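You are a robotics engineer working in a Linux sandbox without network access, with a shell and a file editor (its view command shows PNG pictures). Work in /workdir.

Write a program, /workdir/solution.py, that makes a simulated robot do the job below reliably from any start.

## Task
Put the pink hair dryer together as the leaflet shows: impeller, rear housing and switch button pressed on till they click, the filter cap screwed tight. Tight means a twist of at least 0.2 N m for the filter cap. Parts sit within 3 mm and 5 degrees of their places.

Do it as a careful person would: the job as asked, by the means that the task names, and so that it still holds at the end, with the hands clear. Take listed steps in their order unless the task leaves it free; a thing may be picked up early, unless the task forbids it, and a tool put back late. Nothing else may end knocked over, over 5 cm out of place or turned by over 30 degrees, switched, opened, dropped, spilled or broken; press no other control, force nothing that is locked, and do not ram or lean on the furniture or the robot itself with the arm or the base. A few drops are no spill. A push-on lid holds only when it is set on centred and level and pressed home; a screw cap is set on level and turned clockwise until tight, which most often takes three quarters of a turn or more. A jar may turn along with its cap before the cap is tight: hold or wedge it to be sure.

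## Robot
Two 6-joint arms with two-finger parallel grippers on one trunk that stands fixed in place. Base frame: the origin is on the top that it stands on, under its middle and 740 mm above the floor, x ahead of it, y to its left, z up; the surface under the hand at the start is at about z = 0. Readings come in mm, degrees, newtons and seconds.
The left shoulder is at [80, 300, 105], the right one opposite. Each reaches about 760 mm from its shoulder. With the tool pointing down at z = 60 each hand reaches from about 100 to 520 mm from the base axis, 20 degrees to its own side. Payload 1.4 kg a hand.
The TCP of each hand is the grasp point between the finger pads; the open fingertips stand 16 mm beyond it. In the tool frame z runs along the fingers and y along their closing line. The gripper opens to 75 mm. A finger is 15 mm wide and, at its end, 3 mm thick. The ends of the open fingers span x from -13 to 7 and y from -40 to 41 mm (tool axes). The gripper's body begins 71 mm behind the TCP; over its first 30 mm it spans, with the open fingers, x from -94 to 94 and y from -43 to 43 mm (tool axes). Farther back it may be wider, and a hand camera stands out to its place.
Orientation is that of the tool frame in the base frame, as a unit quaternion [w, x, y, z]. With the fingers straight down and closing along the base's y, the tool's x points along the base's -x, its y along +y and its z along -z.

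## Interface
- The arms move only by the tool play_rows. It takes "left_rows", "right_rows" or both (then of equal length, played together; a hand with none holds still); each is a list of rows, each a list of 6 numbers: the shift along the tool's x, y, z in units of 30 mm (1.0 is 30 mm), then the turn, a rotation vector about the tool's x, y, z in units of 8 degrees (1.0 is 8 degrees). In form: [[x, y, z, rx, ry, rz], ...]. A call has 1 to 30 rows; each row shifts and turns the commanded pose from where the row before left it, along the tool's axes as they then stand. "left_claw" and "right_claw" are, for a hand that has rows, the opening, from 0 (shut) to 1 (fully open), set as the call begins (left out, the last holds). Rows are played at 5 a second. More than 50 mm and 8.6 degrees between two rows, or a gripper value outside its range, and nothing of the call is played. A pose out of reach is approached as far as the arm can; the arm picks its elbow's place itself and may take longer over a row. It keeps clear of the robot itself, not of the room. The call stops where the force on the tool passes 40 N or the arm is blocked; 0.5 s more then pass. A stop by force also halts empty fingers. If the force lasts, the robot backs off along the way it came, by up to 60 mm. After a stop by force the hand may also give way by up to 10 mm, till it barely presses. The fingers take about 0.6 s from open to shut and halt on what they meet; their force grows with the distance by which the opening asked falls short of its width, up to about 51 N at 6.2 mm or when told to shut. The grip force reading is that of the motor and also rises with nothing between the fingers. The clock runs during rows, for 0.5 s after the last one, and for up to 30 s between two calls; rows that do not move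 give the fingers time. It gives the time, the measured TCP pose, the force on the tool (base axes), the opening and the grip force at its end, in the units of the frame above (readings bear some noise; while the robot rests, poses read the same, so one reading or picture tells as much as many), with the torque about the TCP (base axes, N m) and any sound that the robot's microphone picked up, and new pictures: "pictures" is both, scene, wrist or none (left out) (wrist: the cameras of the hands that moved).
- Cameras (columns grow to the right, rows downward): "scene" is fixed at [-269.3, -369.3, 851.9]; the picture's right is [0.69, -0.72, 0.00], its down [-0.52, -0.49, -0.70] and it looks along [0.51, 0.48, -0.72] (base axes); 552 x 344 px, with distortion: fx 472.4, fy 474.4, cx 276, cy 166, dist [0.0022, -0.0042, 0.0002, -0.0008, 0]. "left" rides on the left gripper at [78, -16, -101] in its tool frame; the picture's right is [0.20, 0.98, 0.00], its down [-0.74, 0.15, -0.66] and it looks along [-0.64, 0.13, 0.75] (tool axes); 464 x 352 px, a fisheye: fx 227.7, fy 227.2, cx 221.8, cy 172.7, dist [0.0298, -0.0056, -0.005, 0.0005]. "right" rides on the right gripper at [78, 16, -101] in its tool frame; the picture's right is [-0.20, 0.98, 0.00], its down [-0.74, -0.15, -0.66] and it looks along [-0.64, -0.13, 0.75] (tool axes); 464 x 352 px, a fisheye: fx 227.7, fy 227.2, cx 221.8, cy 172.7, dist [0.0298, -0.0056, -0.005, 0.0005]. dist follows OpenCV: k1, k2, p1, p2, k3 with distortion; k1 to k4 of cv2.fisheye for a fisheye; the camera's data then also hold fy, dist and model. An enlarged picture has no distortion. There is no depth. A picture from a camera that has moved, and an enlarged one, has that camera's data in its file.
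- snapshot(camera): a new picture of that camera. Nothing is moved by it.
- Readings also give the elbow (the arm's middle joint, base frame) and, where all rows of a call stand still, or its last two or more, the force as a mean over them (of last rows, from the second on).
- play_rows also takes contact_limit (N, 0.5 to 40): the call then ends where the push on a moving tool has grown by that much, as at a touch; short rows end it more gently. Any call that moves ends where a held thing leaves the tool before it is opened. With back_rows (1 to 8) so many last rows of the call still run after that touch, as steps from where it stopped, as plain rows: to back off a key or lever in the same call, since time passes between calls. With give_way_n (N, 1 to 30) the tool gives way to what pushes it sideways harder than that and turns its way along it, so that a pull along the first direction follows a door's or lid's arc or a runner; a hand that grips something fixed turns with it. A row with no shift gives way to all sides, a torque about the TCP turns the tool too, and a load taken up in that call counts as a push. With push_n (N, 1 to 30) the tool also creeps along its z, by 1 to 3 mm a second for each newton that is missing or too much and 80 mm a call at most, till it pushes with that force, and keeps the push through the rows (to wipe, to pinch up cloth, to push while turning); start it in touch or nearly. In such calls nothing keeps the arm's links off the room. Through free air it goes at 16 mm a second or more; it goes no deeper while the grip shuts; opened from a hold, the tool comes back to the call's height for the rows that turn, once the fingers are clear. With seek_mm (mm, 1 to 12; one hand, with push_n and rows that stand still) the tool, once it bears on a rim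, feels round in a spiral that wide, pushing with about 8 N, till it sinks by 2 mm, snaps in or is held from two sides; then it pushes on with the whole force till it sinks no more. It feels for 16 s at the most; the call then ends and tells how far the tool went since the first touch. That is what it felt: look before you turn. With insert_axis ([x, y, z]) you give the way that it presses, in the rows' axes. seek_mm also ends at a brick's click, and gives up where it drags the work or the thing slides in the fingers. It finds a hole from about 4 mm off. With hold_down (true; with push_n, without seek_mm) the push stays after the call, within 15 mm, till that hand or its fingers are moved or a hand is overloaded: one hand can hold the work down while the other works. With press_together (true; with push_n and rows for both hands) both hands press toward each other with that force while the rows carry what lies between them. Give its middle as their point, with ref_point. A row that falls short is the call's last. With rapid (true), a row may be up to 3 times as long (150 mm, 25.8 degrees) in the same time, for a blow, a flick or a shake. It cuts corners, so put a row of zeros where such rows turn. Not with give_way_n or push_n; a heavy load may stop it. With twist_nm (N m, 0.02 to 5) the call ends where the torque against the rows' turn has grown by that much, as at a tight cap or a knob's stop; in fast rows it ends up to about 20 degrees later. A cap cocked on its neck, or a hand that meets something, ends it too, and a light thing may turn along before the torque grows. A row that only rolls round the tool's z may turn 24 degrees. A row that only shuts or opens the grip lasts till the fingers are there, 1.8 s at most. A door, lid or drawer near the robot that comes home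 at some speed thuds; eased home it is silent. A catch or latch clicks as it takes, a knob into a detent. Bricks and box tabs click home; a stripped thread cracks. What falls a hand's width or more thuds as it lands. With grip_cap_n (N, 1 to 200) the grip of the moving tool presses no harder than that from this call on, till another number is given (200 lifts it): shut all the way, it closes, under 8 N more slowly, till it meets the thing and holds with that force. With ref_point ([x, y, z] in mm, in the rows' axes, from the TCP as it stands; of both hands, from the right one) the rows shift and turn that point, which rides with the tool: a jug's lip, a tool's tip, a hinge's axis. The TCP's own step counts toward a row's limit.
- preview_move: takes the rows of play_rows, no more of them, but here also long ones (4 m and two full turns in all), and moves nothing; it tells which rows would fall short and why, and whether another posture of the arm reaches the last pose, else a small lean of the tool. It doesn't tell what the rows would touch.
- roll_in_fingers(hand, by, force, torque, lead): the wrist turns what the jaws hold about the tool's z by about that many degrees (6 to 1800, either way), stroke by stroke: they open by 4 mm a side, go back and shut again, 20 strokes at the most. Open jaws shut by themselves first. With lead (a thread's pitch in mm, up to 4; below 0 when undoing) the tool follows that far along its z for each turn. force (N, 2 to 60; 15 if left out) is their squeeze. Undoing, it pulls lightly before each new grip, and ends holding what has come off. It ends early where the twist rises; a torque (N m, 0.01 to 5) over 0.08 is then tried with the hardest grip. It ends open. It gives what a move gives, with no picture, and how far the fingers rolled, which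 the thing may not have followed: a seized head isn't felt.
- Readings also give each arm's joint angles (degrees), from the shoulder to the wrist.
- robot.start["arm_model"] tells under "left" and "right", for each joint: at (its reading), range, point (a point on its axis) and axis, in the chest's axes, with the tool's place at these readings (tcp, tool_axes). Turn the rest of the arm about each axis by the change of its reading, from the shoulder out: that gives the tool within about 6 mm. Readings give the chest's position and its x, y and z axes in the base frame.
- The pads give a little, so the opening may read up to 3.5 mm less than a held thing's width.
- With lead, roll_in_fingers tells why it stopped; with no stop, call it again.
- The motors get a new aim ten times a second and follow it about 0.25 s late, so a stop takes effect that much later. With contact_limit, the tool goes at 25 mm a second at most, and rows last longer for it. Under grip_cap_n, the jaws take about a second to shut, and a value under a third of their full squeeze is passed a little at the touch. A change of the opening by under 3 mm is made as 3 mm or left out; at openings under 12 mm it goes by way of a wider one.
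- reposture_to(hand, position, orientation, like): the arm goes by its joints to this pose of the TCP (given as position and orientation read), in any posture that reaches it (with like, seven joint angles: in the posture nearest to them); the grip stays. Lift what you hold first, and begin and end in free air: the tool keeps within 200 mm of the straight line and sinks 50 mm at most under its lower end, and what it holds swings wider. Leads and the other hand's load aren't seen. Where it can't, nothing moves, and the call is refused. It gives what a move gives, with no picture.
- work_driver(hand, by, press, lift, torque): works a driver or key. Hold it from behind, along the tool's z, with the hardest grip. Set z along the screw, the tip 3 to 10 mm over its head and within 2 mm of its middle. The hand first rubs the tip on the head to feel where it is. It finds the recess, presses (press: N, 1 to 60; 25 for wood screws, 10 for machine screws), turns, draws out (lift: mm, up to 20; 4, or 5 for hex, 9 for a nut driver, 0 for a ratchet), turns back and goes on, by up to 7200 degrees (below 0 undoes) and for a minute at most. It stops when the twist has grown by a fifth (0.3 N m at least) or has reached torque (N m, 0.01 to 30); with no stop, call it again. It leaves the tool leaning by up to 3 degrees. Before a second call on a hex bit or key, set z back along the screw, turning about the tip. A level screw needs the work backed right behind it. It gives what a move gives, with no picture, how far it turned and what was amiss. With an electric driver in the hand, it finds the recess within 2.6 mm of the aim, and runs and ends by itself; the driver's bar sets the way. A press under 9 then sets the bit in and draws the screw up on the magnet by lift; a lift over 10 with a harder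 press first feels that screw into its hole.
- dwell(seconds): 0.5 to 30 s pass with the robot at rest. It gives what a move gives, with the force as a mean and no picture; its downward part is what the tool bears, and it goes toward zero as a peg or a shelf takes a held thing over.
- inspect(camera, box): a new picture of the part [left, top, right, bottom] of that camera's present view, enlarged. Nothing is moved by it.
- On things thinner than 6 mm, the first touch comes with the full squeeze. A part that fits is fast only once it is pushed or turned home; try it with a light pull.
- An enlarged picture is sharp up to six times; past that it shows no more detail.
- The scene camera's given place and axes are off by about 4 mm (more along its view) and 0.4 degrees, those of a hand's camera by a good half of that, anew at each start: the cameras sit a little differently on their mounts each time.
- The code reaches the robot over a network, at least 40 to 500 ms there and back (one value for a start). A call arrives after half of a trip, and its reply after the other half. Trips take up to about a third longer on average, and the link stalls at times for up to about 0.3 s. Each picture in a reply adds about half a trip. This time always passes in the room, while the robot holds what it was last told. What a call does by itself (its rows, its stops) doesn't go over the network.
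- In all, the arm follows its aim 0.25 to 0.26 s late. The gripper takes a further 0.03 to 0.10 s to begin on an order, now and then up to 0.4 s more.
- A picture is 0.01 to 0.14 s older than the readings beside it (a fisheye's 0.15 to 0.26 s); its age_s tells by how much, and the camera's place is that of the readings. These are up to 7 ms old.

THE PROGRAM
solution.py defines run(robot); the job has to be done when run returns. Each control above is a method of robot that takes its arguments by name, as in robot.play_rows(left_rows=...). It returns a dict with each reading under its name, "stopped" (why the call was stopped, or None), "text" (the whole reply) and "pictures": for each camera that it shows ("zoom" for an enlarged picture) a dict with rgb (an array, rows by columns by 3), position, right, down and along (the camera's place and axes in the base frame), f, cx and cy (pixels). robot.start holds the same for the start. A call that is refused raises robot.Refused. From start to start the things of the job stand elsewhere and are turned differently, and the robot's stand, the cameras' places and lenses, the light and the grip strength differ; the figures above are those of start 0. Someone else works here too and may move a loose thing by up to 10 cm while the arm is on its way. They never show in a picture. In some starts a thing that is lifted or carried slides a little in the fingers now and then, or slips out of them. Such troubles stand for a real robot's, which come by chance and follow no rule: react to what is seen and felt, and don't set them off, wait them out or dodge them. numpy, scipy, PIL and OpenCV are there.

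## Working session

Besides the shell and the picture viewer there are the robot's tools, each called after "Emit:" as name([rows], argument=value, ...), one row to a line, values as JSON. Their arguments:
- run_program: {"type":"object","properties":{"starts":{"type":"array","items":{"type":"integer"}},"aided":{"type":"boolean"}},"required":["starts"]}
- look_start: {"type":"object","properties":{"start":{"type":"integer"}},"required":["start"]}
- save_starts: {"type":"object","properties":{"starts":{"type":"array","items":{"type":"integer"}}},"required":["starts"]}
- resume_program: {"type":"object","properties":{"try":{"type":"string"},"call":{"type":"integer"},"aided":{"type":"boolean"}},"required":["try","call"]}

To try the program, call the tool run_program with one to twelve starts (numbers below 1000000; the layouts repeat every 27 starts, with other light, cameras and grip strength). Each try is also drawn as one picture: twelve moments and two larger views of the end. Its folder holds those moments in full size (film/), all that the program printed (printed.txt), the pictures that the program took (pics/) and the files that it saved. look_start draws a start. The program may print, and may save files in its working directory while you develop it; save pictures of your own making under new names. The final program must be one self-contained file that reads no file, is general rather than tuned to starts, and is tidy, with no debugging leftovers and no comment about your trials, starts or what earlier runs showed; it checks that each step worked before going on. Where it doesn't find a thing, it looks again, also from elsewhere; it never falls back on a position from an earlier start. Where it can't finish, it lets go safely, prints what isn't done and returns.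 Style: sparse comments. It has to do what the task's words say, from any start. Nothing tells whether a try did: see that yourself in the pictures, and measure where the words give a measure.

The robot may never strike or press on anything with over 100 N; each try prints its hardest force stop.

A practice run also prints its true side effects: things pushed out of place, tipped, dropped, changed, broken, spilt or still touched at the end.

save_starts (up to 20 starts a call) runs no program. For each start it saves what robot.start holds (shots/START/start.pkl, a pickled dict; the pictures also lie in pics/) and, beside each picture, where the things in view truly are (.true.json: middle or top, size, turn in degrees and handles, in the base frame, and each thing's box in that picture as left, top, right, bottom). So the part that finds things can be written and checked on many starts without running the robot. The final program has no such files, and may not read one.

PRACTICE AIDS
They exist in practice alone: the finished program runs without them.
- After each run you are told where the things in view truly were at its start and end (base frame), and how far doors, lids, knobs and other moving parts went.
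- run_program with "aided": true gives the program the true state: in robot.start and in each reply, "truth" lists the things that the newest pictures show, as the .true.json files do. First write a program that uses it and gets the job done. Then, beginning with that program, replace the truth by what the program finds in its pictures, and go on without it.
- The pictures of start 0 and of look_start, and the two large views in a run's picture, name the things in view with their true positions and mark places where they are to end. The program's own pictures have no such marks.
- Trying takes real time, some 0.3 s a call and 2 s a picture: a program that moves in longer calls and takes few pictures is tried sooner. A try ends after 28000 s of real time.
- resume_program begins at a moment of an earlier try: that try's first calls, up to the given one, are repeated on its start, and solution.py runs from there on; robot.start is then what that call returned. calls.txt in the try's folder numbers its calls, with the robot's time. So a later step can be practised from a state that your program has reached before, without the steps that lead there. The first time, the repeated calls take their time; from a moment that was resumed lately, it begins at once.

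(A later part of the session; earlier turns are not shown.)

```bash
cd /workdir && cat src/e_arm.py
```

```text
# ---------------------------------------------------------------- cameras and arms

class Trouble(Exception):
    pass


def halo(point, radius, eye):
    """A ring of points round a point, facing the eye."""
    d = unit(point - eye)
    u = unit(cross(d, UP))
    a = np.arange(12)[:, None] * math.pi / 6
    return point + radius * (np.cos(a) * u + np.sin(a) * cross(d, u))


class Camera:
    """The fixed camera; the arms inherit its ways of taking pictures."""

    def __init__(self, robot, name, world):
        self.robot, self.name, self.world = robot, name, world
        self.lens = robot.start["pictures"][name]
        self.size = np.array(self.lens["rgb"].shape[1::-1])
        self.fixed = Picture(self.lens).read
        self.tan, self.tan_count = vec(5.0, 0.22, -0.43), 0

    @property
    def camera(self):
        return self.fixed

    def blockers(self, own_hand=True):
        arms = self.world.arms
        balls = np.vstack([a.balls(a.q) for a in arms if a is not self] + [STAND_BALLS])
        hands = [(hand_shape(round(a.width)), a.tool) for a in arms if own_hand or a is not self]
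        return self.world.blockers() + hands + [(Balls(balls[balls[:, 3] > 17] * (1, 1, 1, 0.85)), np.eye(4))]

    def pixels(self, P):
        X = apply(inv(self.camera), P)
        r = np.hypot(X[:, 0], X[:, 1]) + 1e-9
        if self.lens.get("model") == "fisheye":
            t = np.arctan2(r, X[:, 2])
            scale = t * (1 + sum(k * t ** (2 * i + 2) for i, k in enumerate(self.lens["dist"]))) / r
        else:
            scale = 1 / np.maximum(X[:, 2], 1)
        return vec(self.lens["cx"], self.lens["cy"]) + self.lens["f"] * scale[:, None] * X[:, :2]

    def view_of(self, point, radius, skip=()):
        """The share of a ball that is in plain view."""
        eye = self.camera[:3, 3]
        P = np.vstack([halo(point, 0.7 * radius, eye), point])
        P[:, 2] = np.maximum(P[:, 2], min(point[2], BOARD_TOP + 2))
        px = self.pixels(P)
        blockers = [b for b in self.blockers() if b[0] not in skip]
        return float((((px > 0) & (px < self.size)).all(1) & unblocked(P, eye, blockers)).mean())

    def learn_colour(self, pic):
        P = apply(self.world.board, np.c_[np.mgrid[-260:261:20, -150:151:20].reshape(2, -1).T, np.full(432, BOARD_TOP + 1)])
        uv, X = pic.project(P)
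        seen = pic.inside(uv) & (X[:, 2] > 20) & unblocked(P, pic.eye, pic.blockers)
        if seen.sum() > max(25, self.tan_count):
            self.tan, self.tan_count = np.median(lookup(pic.tones(1.6), uv[seen, None])[:, 0], 0), seen.sum()

    def place_picture(self, pic):
        pic.T, pic.blockers, pic.source = self.camera, self.blockers(), self
        return pic

    def picture(self, box):
        pic = Picture(self.robot.inspect(camera=self.name, box=[int(round(v)) for v in box])["pictures"]["zoom"])
        self.read_pose(pic.read)
        return keep(self.place_picture(pic))  #dbg
        return self.place_picture(pic)

    def read_pose(self, T):
        """The fixed camera has nothing to learn from the pose given with a picture."""

    def shift_by(self, M):
        self.fixed = M @ self.fixed

    def focus(self, point, radius, placed, depth_doubt=1.5):
        """A picture of a place, with the camera's pose corrected by the known things there if they show."""
        pic = self.zoom(point, radius)
        for scale, need in ((1, 0.38), (16, 0.48)):
            fit = Fit([pic], placed, point, scale * spread([1.5, 1.5, depth_doubt], 0.35, swing(UP, point - pic.eye)))
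            note("   focus", self.name, fit.score, fit.count, untwist(fit.M, point) * DEG)  #dbg
            if fit.score > need and fit.count > 15:
                self.shift_by(inv(fit.M))
                break
        return self.place_picture(pic)

    def zoom(self, point, radius):
        px = self.pixels(halo(point, radius, self.camera[:3, 3]))
        low = np.clip(px.min(0), 0, self.size - 30)
        return self.picture(np.r_[low, np.clip(px.max(0), low + 30, self.size)])


def joint_twists(points, axes, pivot):
    """Shift of the pivot and turn of the tool for one degree of each joint, as columns."""
    return np.radians(np.c_[np.cross(axes, pivot - points), axes].T)


def gravity_torques(T, points, axes):
    centres = np.array([(points[1] + points[2]) / 2, (points[2] + points[3]) / 2, points[4],
                        apply(T, vec(-44, 0, -165)), apply(T, vec(-40, 0, -85))])
    masses = np.triu(np.tile(vec(1.4, 1.0, 0.45, 0.4, 0.7), (6, 1)), -1)
    arm = masses @ centres - masses.sum(1)[:, None] * points
    return 9.81e-3 * (arm[:, 0] * axes[:, 1] - arm[:, 1] * axes[:, 0])


class Arm(Camera):
    """One arm. Its readings differ from where it truly is by joint offsets, sag, backlash, the place of
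    its base and of its camera, and a rest that changes as it moves: x holds them all, P their covariance."""

    OFFSET, SAG, LASH, REST, BASE, MOUNT = (slice(6 * i, 6 * i + 6) for i in range(6))
    REST_SPREAD = vec(0.12, 0.15, 0.15, 0.25, 0.3, 0.3)
    STIFFNESS = vec(80, 80, 80, 10, 10, 10) / 1.17
    WIDE = [40, 0, 420, 200]
    DRAWN_IN = [vec(back, elbow, 84, 90, 0) for back, elbow in ((-40, 88), (-25, 78), (-10, 66), (5, 55))]

    def __init__(self, robot, side, world):
        super().__init__(robot, side, world)
        self.side, self.sign = side, 1 if side == "left" else -1
        self.root = vec(60, 300 * self.sign, 105)
        self.x, self.way = np.zeros(36), np.zeros(6)
        self.x[self.SAG] = 0, 0.03, 0.25, 0.25, 1.0, 0.5
        self.x[self.LASH] = -0.17, -0.04, -0.03, -0.02, -0.11, -0.08
        self.P = np.diag(np.r_[[2.5] * 6, 0.01, 0.06, 0.1, 0.3, 0.5, 0.5, [0.02] * 6, self.REST_SPREAD,
                               5, 5, 2, np.radians([0.2, 0.2, 0.7]), [2] * 3, np.radians([0.3] * 3)] ** 2)
        self.band = vec(0.4, 0.9, 1.05, 1.0, 0.7, 0.65)
        self.take(robot.start)
        self.aim, self.doubt = self.q.copy(), np.full(6, 0.3)
        self.mount = self.given_mount = inv(forward(self.sign, self.q)[0]) @ self.fixed
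        self.local, self.held, self.in_hand, self.parks, self.retreat = np.eye(4), None, None, [self.q.copy()], []
        world.arms.append(self)

    @property
    def other(self):
        return next(a for a in self.world.arms if a is not self)

    def take(self, reply):
        q = np.delete(reply[self.side + "_joint angles"], 2)
        T, points, axes = forward(self.sign, q)
        J = joint_twists(points, axes, T[:3, 3])[:3]
        q += J.T @ np.linalg.solve(J @ J.T + 6 * np.eye(3), reply[self.side + "_position"] - T[:3, 3])
        self.q, self.reply = q, reply
        self.width = reply[self.side + "_width"]
        self.world.heard += str(reply.get("heard") or "")
        self.force = np.array(reply.get(self.side + "_mean force", reply[self.side + "_force"]))

    def read_pose(self, T):
        q = inverse(self.sign, T @ inv(self.given_mount))
        if q is not None and np.abs(q - self.q).max() < 3:
            self.q = q
            self.note_held()

    # where the arm truly is

    @property
    def play(self):
        """The side of its backlash that each joint is on."""
        return np.clip((self.aim - self.q) / (0.5 * self.band), -1, 1)

    def bend(self, q, play):
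        x = self.x
        return x[self.OFFSET] + x[self.SAG] * gravity_torques(*forward(self.sign, q)) + x[self.LASH] * play + x[self.REST]

    @property
    def base(self):
        return self.local @ twist(self.x[self.BASE], self.root)

    def tool_at(self, q, play):
        return self.base @ forward(self.sign, q + self.bend(q, play))[0]

    @property
    def tool(self):
        return self.tool_at(self.q, self.play)

    @property
    def eye_in_hand(self):
        return twist(self.x[self.MOUNT], self.mount[:3, 3]) @ self.mount

    @property
    def camera(self):
        return self.tool @ self.eye_in_hand

    def joints_for(self, T, play=0.0):
        """The readings at which the tool truly has this pose, or None."""
        true = inverse(self.sign, inv(self.base) @ T)
        return None if true is None else true - self.bend(true - self.x[self.OFFSET], play)

    def camera_twists(self, pivot):
        """How the camera moves, as a twist about the pivot, with each entry of x."""
        T, points, axes = forward(self.sign, self.q + self.bend(self.q, self.play))
        J = joint_twists(points, axes, pivot)
        base = joint_twists(np.tile(self.root, (3, 1)), np.eye(3), pivot)
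        mount = joint_twists(np.tile(apply(T, self.mount[:3, 3]), (3, 1)), T[:3, :3].T, pivot)
        return np.c_[J, J * gravity_torques(T, points, axes), J * self.play, J,
                     np.eye(6)[:, :3], np.degrees(base), np.r_[T[:3, :3], np.zeros((3, 3))], np.degrees(mount)]

    def forget(self, degrees):
        keep = np.ones(36)
        keep[self.REST] = math.exp(-0.1 - degrees / 25)
        self.x *= keep
        self.P = self.P * np.outer(keep, keep)
        self.P[self.REST, self.REST] += np.diag((1 - keep[self.REST] ** 2) * self.REST_SPREAD ** 2)

    def register(self, pic):
        """Corrects x, and the picture's pose, from the board and the dryer; tells whether it could."""
        pivot = self.tool[:3, 3]
        J = self.camera_twists(pivot)
        C = J @ self.P @ J.T + spread(0.05, 0.01)
        prior, placed = C * 1.5 + spread(0.3, 0.05), self.world.landmarks()
        fit = Fit([pic], placed, pivot, prior)
        if np.trace(C[3:, 3:]) > math.radians(1.5) ** 2:
            other = Fit([pic], placed, pivot, prior, rough_motion(pic, self.world.board, pivot, prior), (0.3, 0.15))
            fit = max(fit, other, key=lambda f: f.score)
        d = untwist(inv(fit.M), pivot)
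        note("   sight", self.name, fit.score, fit.count, d @ np.linalg.solve(C + spread(1.0, 0.2), d), d * DEG)  #dbg
        if fit.score < 0.45 or fit.count < 25 or d @ np.linalg.solve(C + spread(1.0, 0.2), d) > 40:
            return False
        gain = self.P @ J.T @ np.linalg.inv(C)
        wanted = inv(fit.M) @ self.camera
        for _ in range(3):
            self.x += gain @ untwist(wanted @ inv(self.camera), pivot)
        keep = np.eye(36) - gain @ J
        P = keep @ self.P @ keep.T + gain @ np.linalg.inv(np.linalg.inv(C) + fit.H) @ gain.T
        self.P = (P + P.T) / 2
        self.note_held()
        self.learn_colour(self.place_picture(pic))
        return True

    def shift_by(self, M):
        self.local = M @ self.local
        self.note_held()

    def find_fingers(self):
        """Corrects the camera's place on the hand."""
        pic = self.zoom(self.tool[:3, 3], 52)
        pic.blockers = []
        fit = Fit([pic], [(finger_outline(self.width), self.tool)], pic.eye, spread(2.5, 0.25), spacing=4.0)
        note("   fingers", self.name, fit.score, untwist(inv(self.tool) @ fit.M @ self.tool, np.zeros(3)) * DEG)  #dbg
        if fit.score > 0.7:
            self.mount = inv(fit.M @ self.tool) @ self.camera
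            self.x[self.MOUNT] = self.P[self.MOUNT] = self.P[:, self.MOUNT] = 0
            self.P[self.MOUNT, self.MOUNT] = spread(0.3, 0.15)
        return fit.score > 0.7

    def hold(self, part, T):
        self.held, self.in_hand = part, inv(self.camera) @ T
        part.T, part.state = T, "held"

    def grip(self):
        """Where along its axis the held part is gripped, and how the fingers lean against that axis."""
        part, tool = self.held, self.tool
        axis = tool[:3, :3].T @ part.T[:3, 2]
        return Grip(apply(inv(part.T) @ tool, PAD)[2], self.width + 1), round(math.degrees(math.atan2(-axis[0], -axis[2])))

    def note_held(self):
        if self.held:
            self.held.T = self.camera @ self.in_hand

    # pictures

    def azimuth(self, point):
        return math.degrees(math.atan2(point[1] - self.root[1], point[0] - self.root[0]))

    def viewpoint(self, point, distance, skip=(), across=None):
        """Readings at which the camera has a free view of a point, if asked from across some line of sight; or None."""
        things, mount, found = self.world.obstacles(self), self.eye_in_hand, []
        blockers = [b for b in self.blockers(own_hand=False) if b[0] not in skip]
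        for lean, turn, far in itertools.product((-20, -5, 10, 25, 40, 55), range(-60, 61, 15), (0.6, 0.8, 1, 1.3, 1.7)):
            R = tool_axes(self.azimuth(point) + turn, lean)
            ray = R @ mount[:3, :3] @ unit(vec(0, -0.4, 1))
            eye = point - far * distance * ray
            q = self.joints_for(pose(R, eye - R @ mount[:3, 3]))
            along = 0 if across is None else abs(ray @ across)
            if slack(q) > 4 and along < 0.8:
                found.append((abs(lean - 25) / 30 + abs(turn) / 60 + 2 * abs(math.log(far)) + 2 * along ** 2, q, eye))
        for _, q, eye in sorted(found, key=lambda f: f[0]):
            ahead = halo(point + 25 * unit(eye - point), 12, eye)
            if unblocked(ahead, eye, blockers).all() and things.clearance(self.balls(q)) > 30 and self.route(q):
                return q
        return None

    def sight(self):
        """A wide picture, by which the arm also learns where it is; None if it could not."""
        self.shift_by(inv(self.local))
        pic = self.picture(self.WIDE)
        return pic if self.register(pic) else None

    # room

    def balls(self, q, width=None, coarse=False, load=True):
        T, (_, shoulder, elbow, wrist, knuckle, _), axes = forward(self.sign, q + self.bend(q, 0.0))
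        hand = hand_balls(round(self.width if width is None else width), self.sign)
        heel = elbow + 55 * unit(cross(wrist - elbow, axes[1]))
        links = [(*(a + s * (b - a)), 46 + 12 * s * s) for a, b in ((shoulder, elbow), (wrist, heel)) for s in (0.2, 0.4, 0.6, 0.8, 1)]
        links += [(*wrist, 48), (*knuckle, 46), (*(knuckle + 62 * self.sign * axes[4]), 42)]
        if coarse:
            hand = np.vstack([hand[-18:], [(-10, 0, -15, 50)]])
        else:
            links = links[2:]
        out = [moved_balls(T, hand), links]
        if self.held and load:
            out.append(np.pad(apply(T @ self.eye_in_hand @ self.in_hand, self.held.corners), ((0, 0), (0, 1))))
        return moved_balls(self.base, np.vstack(out))

    def route(self, goal):
        """Joint poses to pass on the way to the goal, clear of all that is known; none if there is no way."""
        things = self.world.obstacles(self)
        start = self.q
        ends = [things.clearance(self.balls(q)) for q in (start, goal)]

        def clear(stops, margin):
            path = [q for a, b in zip(stops, stops[1:]) for q in joint_line(self.sign, a, b, 18, 5)]
            tips = [forward(self.sign, q)[0][:3, 3] for q in [start] + path]
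            for q, tip in zip(path, tips[1:]):
                need = min(end - 2 + margin * norm(tip - near) / 220 for end, near in zip(ends, (tips[0], tips[-1])))
                if things.clearance(self.balls(q)) < min(margin, need):
                    return False
            return True

        def raised(q, by, back=0):
            T = forward(self.sign, q)[0]
            up = inverse(self.sign, shifted(T, UP * by - back * T[:3, 2]))
            return up if slack(up) > 3 else within_limits(q - by / 60 * vec(0, 6, 5, 0, 0, 0))

        middle = (start + goal) / 2
        vias = [[]] + [v for by in ((40, 0), (90, 0), (40, 70), (160, 0), (100, 100)) for v in (
            [raised(middle, *by)], [raised(start, *by)], [raised(goal, *by)], [raised(start, *by), raised(goal, *by)])]
        for posture, by in itertools.product(self.DRAWN_IN, (0, 40, 100)):
            vias.append([raised(start, by), np.r_[start[0], posture], np.r_[goal[0], posture], raised(goal, by)])
        for margin, via in itertools.product((22, 9), vias):
            if clear([start] + via + [goal], margin):
                return via + [goal]
        return []

    # motion

    def send(self, aims, **options):
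        """Plays rows that take the commanded pose through these joint angles; tells why it stopped, if so."""
        aims = [np.clip(q, *LIMITS.T) for q in aims]
        poses = [forward(self.sign, q)[0] for q in [self.aim] + aims]
        rows = []
        for A, B in zip(poses, poses[1:]):
            far, turn = gap(A, B)
            n = max(1, math.ceil(max(far / 45, turn / 8)))
            for i in range(n):
                D = inv(blend(A, B, i / n)) @ blend(A, B, (i + 1) / n)
                rows.append([float(v) for v in np.r_[D[:3, 3] / 30, np.degrees(rotvec(D[:3, :3])) / 8]])
        before = self.q
        size = math.ceil(len(rows) / math.ceil(len(rows) / 30))
        self.aim, stopped = aims[-1], None
        for i in range(0, len(rows), size):
            self.take(self.robot.play_rows(**{self.side + "_rows": rows[i:i + size]}, **options))
            stopped = self.reply["stopped"] or next((s for s in self.reply["text"].splitlines() if "out of reach" in s), None)
            if stopped:
                self.aim, self.doubt = self.q.copy(), np.full(6, 1.0)
                break
        self.forget(np.abs(self.q - before).max())
        self.note_held()
        return stopped

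    def follow(self, path, rest=1, push=0.0, free=True, **options):
        """Leads the readings along a path: each joint's command runs ahead of it by its friction."""
        ref, way, lead, aims = self.q.copy(), self.way.copy(), 0.5 * self.way * self.band, []
        start = self.q
        for q in path:
            go = np.abs(q - ref) > 0.05
            way, ref = np.where(go, np.sign(q - ref), way), np.where(go, q, ref)
            lead = np.where(go, way * self.band, lead)
            aims.append(ref + lead + push)
        stopped = self.send(aims + aims[-1:] * rest, **options)
        driven = np.abs(lead) > 0.9 * self.band
        if not stopped:
            self.way = way
            if free:
                short = np.where(driven, ref - self.q, 0)
                self.doubt += 0.001 + 0.0004 * np.abs(self.q - start).max() + 0.3 * (np.abs(short) > self.band)
                if np.abs(short).max() > 0.9: note("    short", short, self.band)  #dbg
                gain = np.where(driven, self.doubt / (self.doubt + 0.06), 0)
                self.aim = self.aim - gain * short
                self.band = np.clip(self.band + np.clip(0.12 * (1 - gain) * short * way, -0.06, 0.06), 0.2, 2.0)
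                self.doubt *= 1 - gain
        return stopped

    def must(self, stopped):
        if stopped:
            raise Trouble("the %s arm stopped: %s" % (self.side, stopped))

    def travel(self, goal, **options):
        stops = [self.q] + (self.route(goal) if slack(goal) > 0 else [])
        if len(stops) < 2:
            raise Trouble("no free way for the %s arm" % self.side)
        path = [q for a, b in zip(stops, stops[1:]) for q in joint_line(self.sign, a, b, 28, 6.5)]
        path = [self.q + 0.35 * (path[0] - self.q)] + path[:-1] + [goal + 0.3 * (([self.q] + path)[-2] - goal), goal]
        self.must(self.follow(path, **options))

    def drawn_in(self, turn, postures=DRAWN_IN):
        """The first of some postures that has room at this turn of the base, or else the one with the most."""
        things = self.world.obstacles()
        return max((np.r_[turn + more, p] for more in (0, -12, 12) for p in postures),
                   key=lambda q: min(25.0, things.clearance(self.balls(q))))

    def choose_parks(self):
        """Postures to wait in: facing the dryer, and turned more and more away from the other arm."""
        things, facing = self.world.obstacles(), -self.sign * self.azimuth(self.world.body[:3, 3])
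        first, *others = (self.drawn_in(facing - turn) for turn in (0, 25, 50))
        self.parks = [first] + [q for q in others if q[0] > -20 and things.clearance(self.balls(q)) > 20]

    def rest(self, *others_postures):
        """Draws the arm in, out of the way of where the other arm is going."""
        def room(q):
            return min([60.0] + [ball_gap(self.balls(q, coarse=True), self.other.balls(p)) for p in others_postures if p is not None])

        park = max(self.parks, key=room)
        if np.abs(self.q - park).max() > 3:
            self.travel(park)
            self.sight()

    def reach(self, T, **options):
        """Travels to a pose of the tool, once the other arm has made room."""
        goal = self.joints_for(T)
        self.other.rest(self.q, goal)
        self.travel(goal, **options)

    def straight(self, T, step=8.0):
        """The readings along a straight line to a true pose."""
        A = self.tool
        far, turn = gap(A, T)
        n = max(1, math.ceil(max(far / step, turn / (0.4 * step))))
        goal = self.joints_for(T)
        way = 0.0 if goal is None else np.where(np.abs(goal - self.q) > 0.3, np.sign(goal - self.q), self.play)
        path = [self.joints_for(blend(A, T, (i + 1) / n), way) for i in range(n)]
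        if min(slack(q, elbow=4) for q in path) < -2:
            raise Trouble("out of the %s arm's reach" % self.side)
        return path

    def move(self, T, step=8.0, **options):
        self.must(self.follow(self.straight(T, step), **options))

    def levers(self, point):
        """How a point that rides with the tool shifts with one degree of each joint, as columns."""
        _, points, axes = forward(self.sign, self.q + self.bend(self.q, self.play))
        return joint_twists(apply(self.base, points), axes, point)

    def arrive(self, T, tolerance, point=None):
        """Nudges the tool till it, or a point that rides with it, is within a tolerance of where it should be.
        Shoulder and elbow stick and jump, so the last millimetres are left to the base and the wrist."""
        ride = PAD if point is None else apply(inv(self.tool), point)
        urge, weights = np.zeros(6), vec(1, 1, 0.4)
        for _ in range(6):
            here, before = apply(self.tool, ride), self.q
            miss = apply(T, ride) - here
            note("    miss", miss, gap(self.tool, T)[1], urge[[0, 3]])  #dbg
            if abs(miss[2]) > 1.8 or norm(miss) > 4 or gap(self.tool, T)[1] > 1.3:
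                self.move(T)
                continue
            J = self.levers(here)[:3] * weights[:, None] * (1, 0, 0, 1, 0, 0)
            step = np.linalg.solve(J.T @ J + 0.5 * np.eye(6), J.T @ (weights * miss))
            way = np.sign(step) * (np.abs(step) * np.linalg.norm(J, axis=0) > 0.7 * tolerance)
            if not way.any():
                break
            step = np.abs(step + self.x[self.LASH] * (self.play - way))
            urge *= way == self.way
            self.must(self.follow([before + way * np.maximum(step, 0.06)], push=way * urge, free=False))
            urge = np.where(np.abs(self.q - before) < 0.5 * step, urge + 0.2 * self.band, 0)

    def back_off(self):
        while self.retreat:
            self.move(self.retreat.pop(), step=6, free=False)

    def lead_for(self, force, point, torque=np.zeros(3)):
        """How far the joints' commands must run ahead to push with a force (N) at a point, and a torque (N m)."""
        torques = np.degrees(np.r_[force / 1000, torque] @ self.levers(point))
        return np.degrees(torques / self.STIFFNESS)

    def jaws(self, width):
        return {self.side + "_claw": float(min(1.0, width / 75))}

    def claw(self, width, force=None, rows=4):
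        self.send([self.aim] * rows, **self.jaws(width), **({"grip_cap_n": float(force)} if force else {}))

    def let_go(self, opening):
        self.held = None
        self.claw(opening, rows=6)


def within_limits(q, margin=4.0):
    return np.clip(q, LIMITS[:, 0] + margin + 26 * (np.arange(6) == 2), LIMITS[:, 1] - margin)


def joint_line(sign, a, b, step, turn):
    far, angle_ = gap(forward(sign, a)[0], forward(sign, b)[0])
    n = max(1, math.ceil(max(far / step, angle_ / turn, np.abs(b - a).max() / turn)))
    return [a + (b - a) * (i + 1) / n for i in range(n)]
```

```bash
cd /workdir && cat src/f_find.py src/g_plan.py
```

```text
# ---------------------------------------------------------------- finding things

def find_board(pics, slack_mm):
    """The board's pose from pictures whose own poses are known to about slack_mm, or None."""
    grid = np.mgrid[160:661:20, -340:341:20, 0:360:6].reshape(3, -1).T.astype(float)
    poses = many_twists(np.c_[grid[:, :2], np.zeros((len(grid), 3)), np.radians(grid[:, 2])], np.zeros(3))
    worth = sum(np.concatenate([board_likeness(p, chunk) for chunk in np.array_split(poses, 8)]) for p in pics)
    fits = []
    for _ in range(3):
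        k = worth.argmax()
        worth[(np.abs(grid[:, :2] - grid[k, :2]).max(1) < 50) & (np.cos(np.radians(grid[:, 2] - grid[k, 2])) > 0.95)] = -99
        T = poses[k]
        prior = spread([10 + slack_mm, 10 + slack_mm, slack_mm], [slack_mm / 12, slack_mm / 12, 3])
        for pic in pics:
            placed = [(BOARD, T), (BODY, T @ BODY_ON_BOARD)]
            start = rough_motion(pic, T, T[:3, 3], prior)
            fit = Fit([pic], placed, T[:3, 3], prior, start, (0.6, 0.3))
            fits.append((fit.score * min(1.0, fit.seen / 0.5), fit.M @ T, pic))
    score, T, pic = max(fits, key=lambda f: f[0])
    if score < 0.45:
        return None
    return pose(rot_z(math.degrees(math.atan2(T[1, 0], T[0, 0]))), T[:3, 3] * (1, 1, 0))


# Brightness, blueness and redness of each material against the board's own colour: means, then spreads.
PAINTS = {"board": (-0.1, 0.0, 0.0, 0.24, 0.04, 0.02), "table": (-0.47, -0.11, 0.14, 0.25, 0.07, 0.035),
          "olive": (-0.68, -0.09, -0.015, 0.3, 0.07, 0.03), "black": (-1.1, 0.25, 0.01, 0.28, 0.12, 0.04),
          "white": (0.02, 0.3, 0.0, 0.3, 0.08, 0.035), "pink": (-0.27, 0.24, 0.55, 0.27, 0.09, 0.1),
          "teal": (-0.25, 0.64, -0.4, 0.27, 0.12, 0.09)}


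def paint_shares(pic):
    """For each material, how likely each pixel is to show it."""
    if pic.shares is None:
        v = pic.tones(1.2) - pic.source.tan.astype(np.float32)
        v = np.dstack([v[..., 0], v[..., 2], v[..., 1] + 0.5 * v[..., 2]])
        odds = {name: (1 + (((v - np.float32(p[:3])) / np.float32(p[3:])) ** 2).sum(2) / 5) ** -4 / float(np.prod(p[3:]))
                for name, p in PAINTS.items()}
        total = sum(odds.values()) + 0.3
        pic.shares = {name: o / total for name, o in odds.items()}
    return pic.shares


def paint_map(pic, part):
    shares = paint_shares(pic)
    return sum(w * shares[name] for name, w in part.paint.items())


def blob_worth(pic, part, P):
    """How much the picture shows the part's colour at each of these middles and not round them."""
    D = P - pic.eye
    D /= np.linalg.norm(D, axis=1, keepdims=True)
    side = np.cross(D, UP)
    side /= np.linalg.norm(side, axis=1, keepdims=True) + 1e-9
    tall = 0.9 * (part.radius * np.abs(D[:, 2]) + part.height / 2 * np.hypot(D[:, 0], D[:, 1]))
    u, v = part.radius * side, tall[:, None] * np.cross(side, D)
    means = []
    for sizes, image in (((0.3, 0.7), paint_map(pic, part)), ((1.55,), paint_shares(pic)[part.colour])):
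        ring = [(s * math.cos(a), s * math.sin(a)) for s in sizes for a in np.arange(10) * math.pi / 5 + s]
        Q = np.stack([P + c * u + s * v for c, s in ring], 1)
        means.append(lookup(image, np.clip(pic.project(Q.reshape(-1, 3))[0], -1, 2000).reshape(len(P), -1, 2)).mean(1))
    return means[0] - 0.8 * means[1]


def candidates(world, part, pics):
    """Places where the pictures show something of the part's colour and size, the likeliest first."""
    grid = np.mgrid[-420:421:5, -330:301:5].reshape(2, -1).T.astype(float)
    P = apply(world.board, np.c_[grid, BOARD_TOP * (np.abs(grid) < BOARD_HALF).all(1) + 0.45 * part.height])
    P = P[(P[:, 0] > -60) & (P[:, 0] < 800)]
    views = [(pic, *pic.project(P)) for pic in pics]
    hint = np.max([np.where(pic.inside(uv) & (X[:, 2] > 30), lookup(cv2.blur(paint_map(pic, part), (5, 5)), np.clip(
        uv[:, None], -1, 2000)[:32000])[:, 0], 0) for pic, uv, X in views], axis=0)
    P = P[hint > 0.25]
    if len(P):
        P = P[(world.obstacles(skip=[part]).room(P) > 0.4 * min(part.radius, part.height / 2))
              & (np.linalg.norm((P - world.body[:3, 3])[:, :2], axis=1) > 40)]
    if not len(P):
        return []
    total, weight = np.zeros(len(P)), np.full(len(P), 0.6)
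    for pic in pics:
        uv, X = pic.project(P)
        seen = pic.inside(uv, 4) & (X[:, 2] > 30)
        seen[seen] = unblocked(P[seen], pic.eye, [b for b in pic.blockers if b[0] is not part.shape])
        if seen.any():
            w = np.clip(part.radius * pic.f / X[seen, 2] / 8, 0.2, 1)
            total[seen] += w * blob_worth(pic, part, P[seen])
            weight[seen] += w
    worth, out = total / weight, []
    while worth.max() > 0.08 and len(out) < 4:
        k = worth.argmax()
        out.append((P[k], worth[k]))
        worth[np.linalg.norm(P - P[k], axis=1) < part.radius + 12] = 0
    return out


def leaning(direction, tilt):
    return unit(direction) * math.sin(math.radians(tilt)) + UP * math.cos(math.radians(tilt))


def resting(world, part, xy, axis, spin=0.0):
    """The pose of a part with this axis that rests with its middle over xy."""
    R = swing(UP, axis) if axis[2] > -0.99 else rot_y(180)
    R = R @ rot_z(spin)
    low = ((part.corners - UP * part.height / 2) @ R[2]).min()
    middle = vec(xy[0], xy[1], world.level(np.r_[xy[:2], 0]) - low)
    return pose(R, middle - R[:, 2] * part.height / 2)


def postures(world, part, xy, doubt):
    """Groups of the ways that a part can rest near xy, the commonest first: (pose, its spread, odds against it)."""
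    spins = np.arange(0, 360 / part.fold, 28) if part.fold else [0]
    on_board = apply(inv(world.board), np.r_[xy[:2], 0])[:2]
    beyond = np.abs(on_board) - BOARD_HALF

    def group(axes, tilt, turn, odds, xy=xy):
        out = []
        for axis in axes:
            across = cross(axis, UP) if abs(axis[2]) < 0.99 else vec(1, 0, 0)
            frame = np.c_[unit(across), cross(axis, unit(across)), axis]
            C = spread([doubt, doubt, 0.6 + tilt / 5], 1)
            C[3:, 3:] = spread(1, [tilt, turn, 14 if part.fold else 1], frame)[3:, 3:]
            out += [(resting(world, part, xy, axis, spin), C, odds) for spin in spins]
        return out

    def across_edge(by):
        k = beyond.argmax()
        return xy[:2] + world.board[:2, k] * np.sign(on_board[k]) * (by - beyond[k])

    first = group([UP], 0.5, 0.5, 0)
    if 0 < beyond.max() < 10:
        first = group([UP], 0.5, 0.5, 0, across_edge(-1))
    if -10 < beyond.max() < part.radius + 12:
        outward = world.board[:3, :2] @ (np.sign(on_board) * (np.maximum(beyond - beyond.max() + 15, 0)))
        first += group([leaning(outward, t) for t in (17, 27, 37)], 5, 5, 0.02, across_edge(max(1, beyond.max())))
    ways = [rot_z(a)[:, 0] for a in range(0, 180 if part.reversible else 360, 30)]
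    rest = group([leaning(d, part.lying) for d in ways], 2, 13, 0.04)
    return [first, rest + ([] if part.reversible else group([-UP], 0.5, 0.5, 0.04))]


def colour_match(pic, part, T):
    """The share of the part's outline that has its colour, less some for its colour outside it."""
    middle, reach = apply(T, UP * part.height / 2), 1.3 * part.size
    d = unit(middle - pic.eye)
    u = unit(cross(d, UP))
    g = np.mgrid[-1:1:27j, -1:1:27j].reshape(2, -1).T
    P = middle + reach * g[np.hypot(*g.T) <= 1] @ np.array([u, cross(u, d)])
    D, uv = P - pic.eye, pic.project(P)[0]
    t = part.shape.hits(np.tile(apply(inv(T), pic.eye), (len(P), 1)), D @ T[:3, :3])
    t = np.where(np.isfinite(t), t, 9).min(1)
    on = t < 9
    seen = pic.inside(uv) & unblocked(pic.eye + D * np.where(on, t, 1 - reach / norm(middle - pic.eye))[:, None],
                                      pic.eye, [b for b in pic.blockers if b[0] is not part.shape])
    if (on & seen).sum() < 10:
        return 0.0
    fill = lookup(paint_map(pic, part), uv[on & seen, None]).mean()
    spill = lookup(paint_shares(pic)[part.colour], uv[seen, None])[~on[seen]].sum() / (on & seen).sum()
    return float(fill - 0.25 * min(spill, 1.5))


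def appraise(pic, part, T, prior, pivot=None, strict=1.0, **options):
    """Fits a part to a picture: how well it then suits its edges and colours, and its pose."""
    fit = Fit([pic], [(part.shape, T)], apply(T, UP * part.height / 2) if pivot is None else pivot, prior, **options)
    T = fit.M @ T
    colour = colour_match(pic, part, T)
    pic.dbg = fit.score, colour, fit.seen  #dbg
    return fit.score / part.clarity * min(1.0, max(0.0, colour / (strict * part.hue))) * min(1.0, fit.seen / (strict * 0.45)), T


def settle(world, part, pics, xy, doubt):
    """The likeliest way in which the part rests near xy: (worth, pose); the first picture should be the best."""
    best = (0.0, None)
    for group in postures(world, part, xy, doubt):
        tried = []
        for T, prior, odds in group:
            worth, T = appraise(pics[0], part, T, prior, spacing=10.0 if len(group) > 20 else 7.0)
            odds += 0.04 * max(0.0, world.hover(part, T) - 2)
            tried.append((worth - odds, T, prior * 0.15 + spread([2, 2, 1], 1), odds))
        for worth, T, prior, odds in sorted(tried, key=lambda t: -t[0])[:3]:
            others = [appraise(p, part, T, prior) for p in pics[1:]]
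            worth = np.mean([worth] + [w - odds - 0.015 * min(10.0, max(0.0, gap(T, U)[0] - 4)) for w, U in others])
            best = max(best, (worth, T), key=lambda b: b[0])
        if best[0] > 0.8 and part.height > 2 * part.radius - 5 > 20:
            break
    return best


# ---------------------------------------------------------------- planning grasps

class Grasp(namedtuple("Grasp", "arm grip closing lean opening cost")):
    """The fingers close across a part's axis, along closing, and lean against that axis by lean."""

    def tool(self, T, back=0.0):
        z = T[:3, 2]
        y = unit(self.closing - (self.closing @ z) * z)
        R = np.c_[cross(y, z), y, z] @ tool_axes(0, self.lean)
        return pose(R, T[:3, 3] + self.grip.height * z - R @ (PAD + UP * (self.grip.shy + back)))


def closing_lines(T, step=15):
    z = T[:3, 2]
    level = unit(cross(UP, z)) if abs(z[2]) < 0.995 else unit(cross(z, vec(1, 0, 0)))
    return [rot(z * math.radians(a)) @ level for a in range(0, 360, step)]


def strain(q):
    return abs(q[4] - 90) / 30 + abs(q[5]) / 80 + max(0.0, 14 - slack(q)) / 5


class Planner:
    HOVER, RISE, HOLD_BACK = 62.0, 30.0, 75.0

    def __init__(self, world, part, main):
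        self.world, self.part, self.main = world, part, main
        self.things = {arm: world.obstacles(arm, skip=[part], parked=True) for arm in world.arms}

    def grasp(self, arm, T, grip, lean):
        """The best way to take or leave the part at a pose with this grip and lean, or None."""
        things, own = self.things[arm], Obstacles([(T, r, 0, z0, z1) for r, _, z0, z1 in self.part.tubes], [], [])
        options = []
        for closing in closing_lines(T):
            g = Grasp(arm, grip, closing, lean, 0, 0)
            G = g.tool(T)
            q = arm.joints_for(G) if G[2, 2] < -0.5 and abs(G[2, 1]) < 0.65 else None
            if slack(q) > 3:
                options.append((strain(q) + 2 * abs(G[2, 1]) + max(0.0, G[2, 2] + 0.8) * 5, g, G, q))
        best = None
        for cost, g, G, q in sorted(options, key=lambda o: o[0]):
            if best and best.cost <= cost:
                break
            if own.clearance(arm.balls(q, grip.width + 7, load=False)) < 0.3:
                continue
            way = [arm.joints_for(H) for H in (g.tool(T, 25), g.tool(T, self.HOVER), shifted(G, UP * self.RISE))]
            if min(map(slack, way)) < 2:
                continue
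            for extra, penalty in ((24, 0), (13, 1.0)):
                opening = min(75, grip.width + extra)
                balls = arm.balls(q, opening, load=False)
                if things.clearance(balls) < 1:
                    continue
                rooms = [things.clearance(arm.balls(p, opening, load=False)) for p in way]
                side = things.clearance(balls[balls[:, 2] - balls[:, 3] > BOARD_TOP + 12])
                total = cost + penalty + max(0.0, 10 - min(side, *rooms)) / 2.5
                if min(rooms) > 3 and side > 2 and (not best or total < best.cost):
                    best = g._replace(opening=opening, cost=total)
        return best

    def grasps(self, arm, T):
        """All ways to hold the part at a pose, by grip and lean."""
        tilt = angle(T[:3, 2], UP)
        leans = [a for a in range(-180, 180, 5) if abs(abs(a) - tilt) <= 60]
        found = {(grip, lean): self.grasp(arm, T, grip, lean) for grip in self.part.grips for lean in leans}
        return {key: g for key, g in found.items() if g}

    @lru_cache(maxsize=None)
    def entry(self, lean):
        """The best way for the main hand to bring the part home with this lean, or None."""
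        world, part, arm = self.world, self.part, self.main
        things, grip, best = self.things[arm], part.grips[0], None
        ends = [world.home(part, h) for h in (part.release, part.mouth, world.headroom(part) + 20)]
        blockers = world.dryer() + [(p.shape, p.T) for p in world.parts if p.state == "loose" and p.T is not None and p is not part]
        for turn in range(-90, 91, 10):
            closing = rot_z(arm.azimuth(ends[0][:3, 3]) + turn)[:, 1]
            g = Grasp(arm, grip, closing, lean, min(75, grip.width + (12 if part.fold == 4 else 20)), 0)
            qs = [arm.joints_for(G) for G in [g.tool(T) for T in ends] + [g.tool(ends[0], 20)]]
            if min(map(slack, qs)) < 2.5:
                continue
            balls = [arm.balls(q, g.opening, load=False) for q in qs[:3]]
            side = min(things.clearance(b[b[:, 3] > 1]) for b in balls)
            eye = (g.tool(ends[1]) @ arm.eye_in_hand)[:3, 3]
            mouth = ends[1][:3, 3] + UP * 3 + (part.radius + 8) * unit((eye - ends[1][:3, 3]) * (1, 1, 0))
            cost = max(map(strain, qs)) + max(0.0, 8 - side) / 3 + 3 * (not unblocked(mouth[None], eye, blockers)[0])
            if side > 1.5 and (not best or cost < best.cost):
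                best = g._replace(cost=cost)
        return best

    def direct(self, T, leans=(25, 30, 20, 35, 40, 45)):
        """The best pair of a grasp of the upright part and its entry, with their cost; or None."""
        pairs = []
        for lean in leans:
            entry = self.entry(lean)
            take = entry and self.grasp(self.main, T, self.part.grips[0], lean)
            if take:
                pairs.append((0.6 * take.cost + entry.cost + abs(lean - 25) / 10, take, entry))
        return min(pairs, key=lambda p: p[0], default=None)

    def two_handed(self, stroke):
        """How the helper is to hold the housing, and how the main hand takes the cap at the start of each stroke."""
        world, arm, holder = self.world, self.main, self.main.other
        cap, axis, things = world.home(self.part), world.body[:3, 3], world.obstacles()
        turns, holds = [], []
        for lean, turn in itertools.product((35, 30, 25), range(-60, 91, 10)):
            g = Grasp(arm, self.part.grips[0], rot_z(arm.azimuth(axis) + turn)[:, 1], lean, 75, 0)
            qs = [arm.joints_for(G) for G in (g.tool(cap), turned(g.tool(cap), axis, UP, -stroke), shifted(g.tool(cap), UP * 49))]
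            if min(map(slack, qs)) > 3:
                balls = np.vstack([arm.balls(q, 75) for q in qs])
                if things.clearance(balls[balls[:, 3] > 10]) > 10:
                    turns.append((g._replace(cost=max(map(strain, qs))), balls))
        for lean, height, turn in itertools.product((70, 80), (100, 108), range(-90, 91, 10)):
            g = Grasp(holder, Grip(height, 67), rot_z(holder.azimuth(axis) + turn)[:, 1], lean, 75, 0)
            qs = [holder.joints_for(g.tool(world.body, back)) for back in np.linspace(0, self.HOLD_BACK, 4)]
            if min(map(slack, qs)) > 3:
                balls = [holder.balls(q, 75) for q in qs]
                room = min(things.clearance(b[b[:, 3] > 10]) for b in balls)
                if room > 3:
                    holds.append((g._replace(cost=max(map(strain, qs)) + max(0.0, 12 - room) / 3), balls[0]))
        pairs = []
        for (grasp, A), (hold, B) in itertools.product(turns, holds):
            room = ball_gap(A, B)
            if room > 2:
                pairs.append((grasp.cost + 0.5 * hold.cost + max(0.0, 14 - room) / 2, hold, grasp))
        if not pairs:
            raise Trouble("there is no room to hold the housing")
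        return min(pairs, key=lambda p: p[0])[1:]

    def spots(self, count):
        """Free places, on the board if there are any, that suit the main hand."""
        world, things = self.world, self.things[self.main]
        grid = np.mgrid[-340:341:20, -280:141:20].reshape(2, -1).T.astype(float)
        beyond = (np.abs(grid) - BOARD_HALF).max(1)
        P = apply(world.board, np.c_[grid, np.full(len(grid), 30.0)])
        room = things.room_across(P) - self.part.size
        near, far = (np.linalg.norm((P - a.root)[:, :2], axis=1) for a in sorted(world.arms, key=lambda a: a is not self.main))
        cost = np.maximum(0, 70 - room) / 15 + np.abs(near - 340) / 50 + np.maximum(0, far - 480) / 120 + 2 * (beyond > 0)
        cost[(room < 15) | (np.abs(beyond) < self.part.size + 8)] = 99
        out = []
        while len(out) < count and cost.min() < 99:
            out.append(P[cost.argmin()])
            cost[np.linalg.norm(P - out[-1], axis=1) < 70] = 99
        return out

    def aside(self, arm, grip, lean):
        """A pose to leave the held part in and the way to do so, or None."""
        world, part = self.world, self.part
        spots = self.spots(12)
        axes = [UP] + [leaning(rot_z(a)[:, 0], part.lying) for a in range(0, 360, 45)] + [-UP]
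        for off, axis, spot in itertools.product((0, -10, 10, -25, 25), axes, spots):
            goal = resting(world, part, spot, axis)
            leave = self.grasp(arm, goal, grip, lean + off) or self.grasp(arm, goal, grip._replace(shy=5), lean + off)
            if leave:
                return goal, leave
        return None

    def link(self, takes, leaves, askew):
        """The cheapest pair of a grasp and a way to leave the part, up to askew degrees off its resting pose."""
        pairs = [(take.cost + leave.cost + abs(off) / 3 + 0.3 * self.part.grips.index(grip), take, leave)
                 for (grip, lean), take in takes.items() for off in range(-askew, askew + 1, 5)
                 for leave in [leaves.get((grip, (lean + off + 180) % 360 - 180))] if leave]
        return min(pairs, key=lambda p: p[0], default=None)

    def detour(self):
        """The first move of the best series that leaves the part upright in the main hand's reach:
        (the part's pose as it is to be taken, grasp, pose to leave it in, way to leave it); or None."""
        world, part = self.world, self.part
        askew = 25 if part.radius < 12 else 10
        starts = [part.T] + ([part.flipped(part.T)] if part.reversible else [])
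        holds = {}

        def ways(arm, T):
            if (arm, id(T)) not in holds:
                holds[arm, id(T)] = self.grasps(arm, T)
            return holds[arm, id(T)]

        def step(T, goals):
            moves = [(pair[0] + left + 4, T, pair[1], goal, pair[2]) for arm in world.arms if ways(arm, T)
                     for goal, left in goals for pair in [self.link(ways(arm, T), ways(arm, goal), askew)] if pair]
            return min(moves, key=lambda m: m[0], default=None)

        def best_first_move(goals):
            return min(filter(None, (step(T, goals) for T in starts)), key=lambda m: m[0], default=None)

        spots = self.spots(8)
        upright = [resting(world, part, p, UP) for p in spots]
        goals = [(T, pair[0]) for T in upright for pair in [self.direct(T)] if pair][:5]
        move = best_first_move(goals)
        lying = [resting(world, part, p, leaning(rot_z(a)[:, 0], part.lying)) for p in spots[:3] for a in range(0, 360, 30)]
        for _ in range(2):
            if move and move[0] < 16:
                break
            goals = goals + [(T, m[0]) for T in lying for m in [step(T, goals)] if m]
            move = best_first_move(goals)
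        self.dbg = move and move[0]  #dbg
        return move and move[1:]
```

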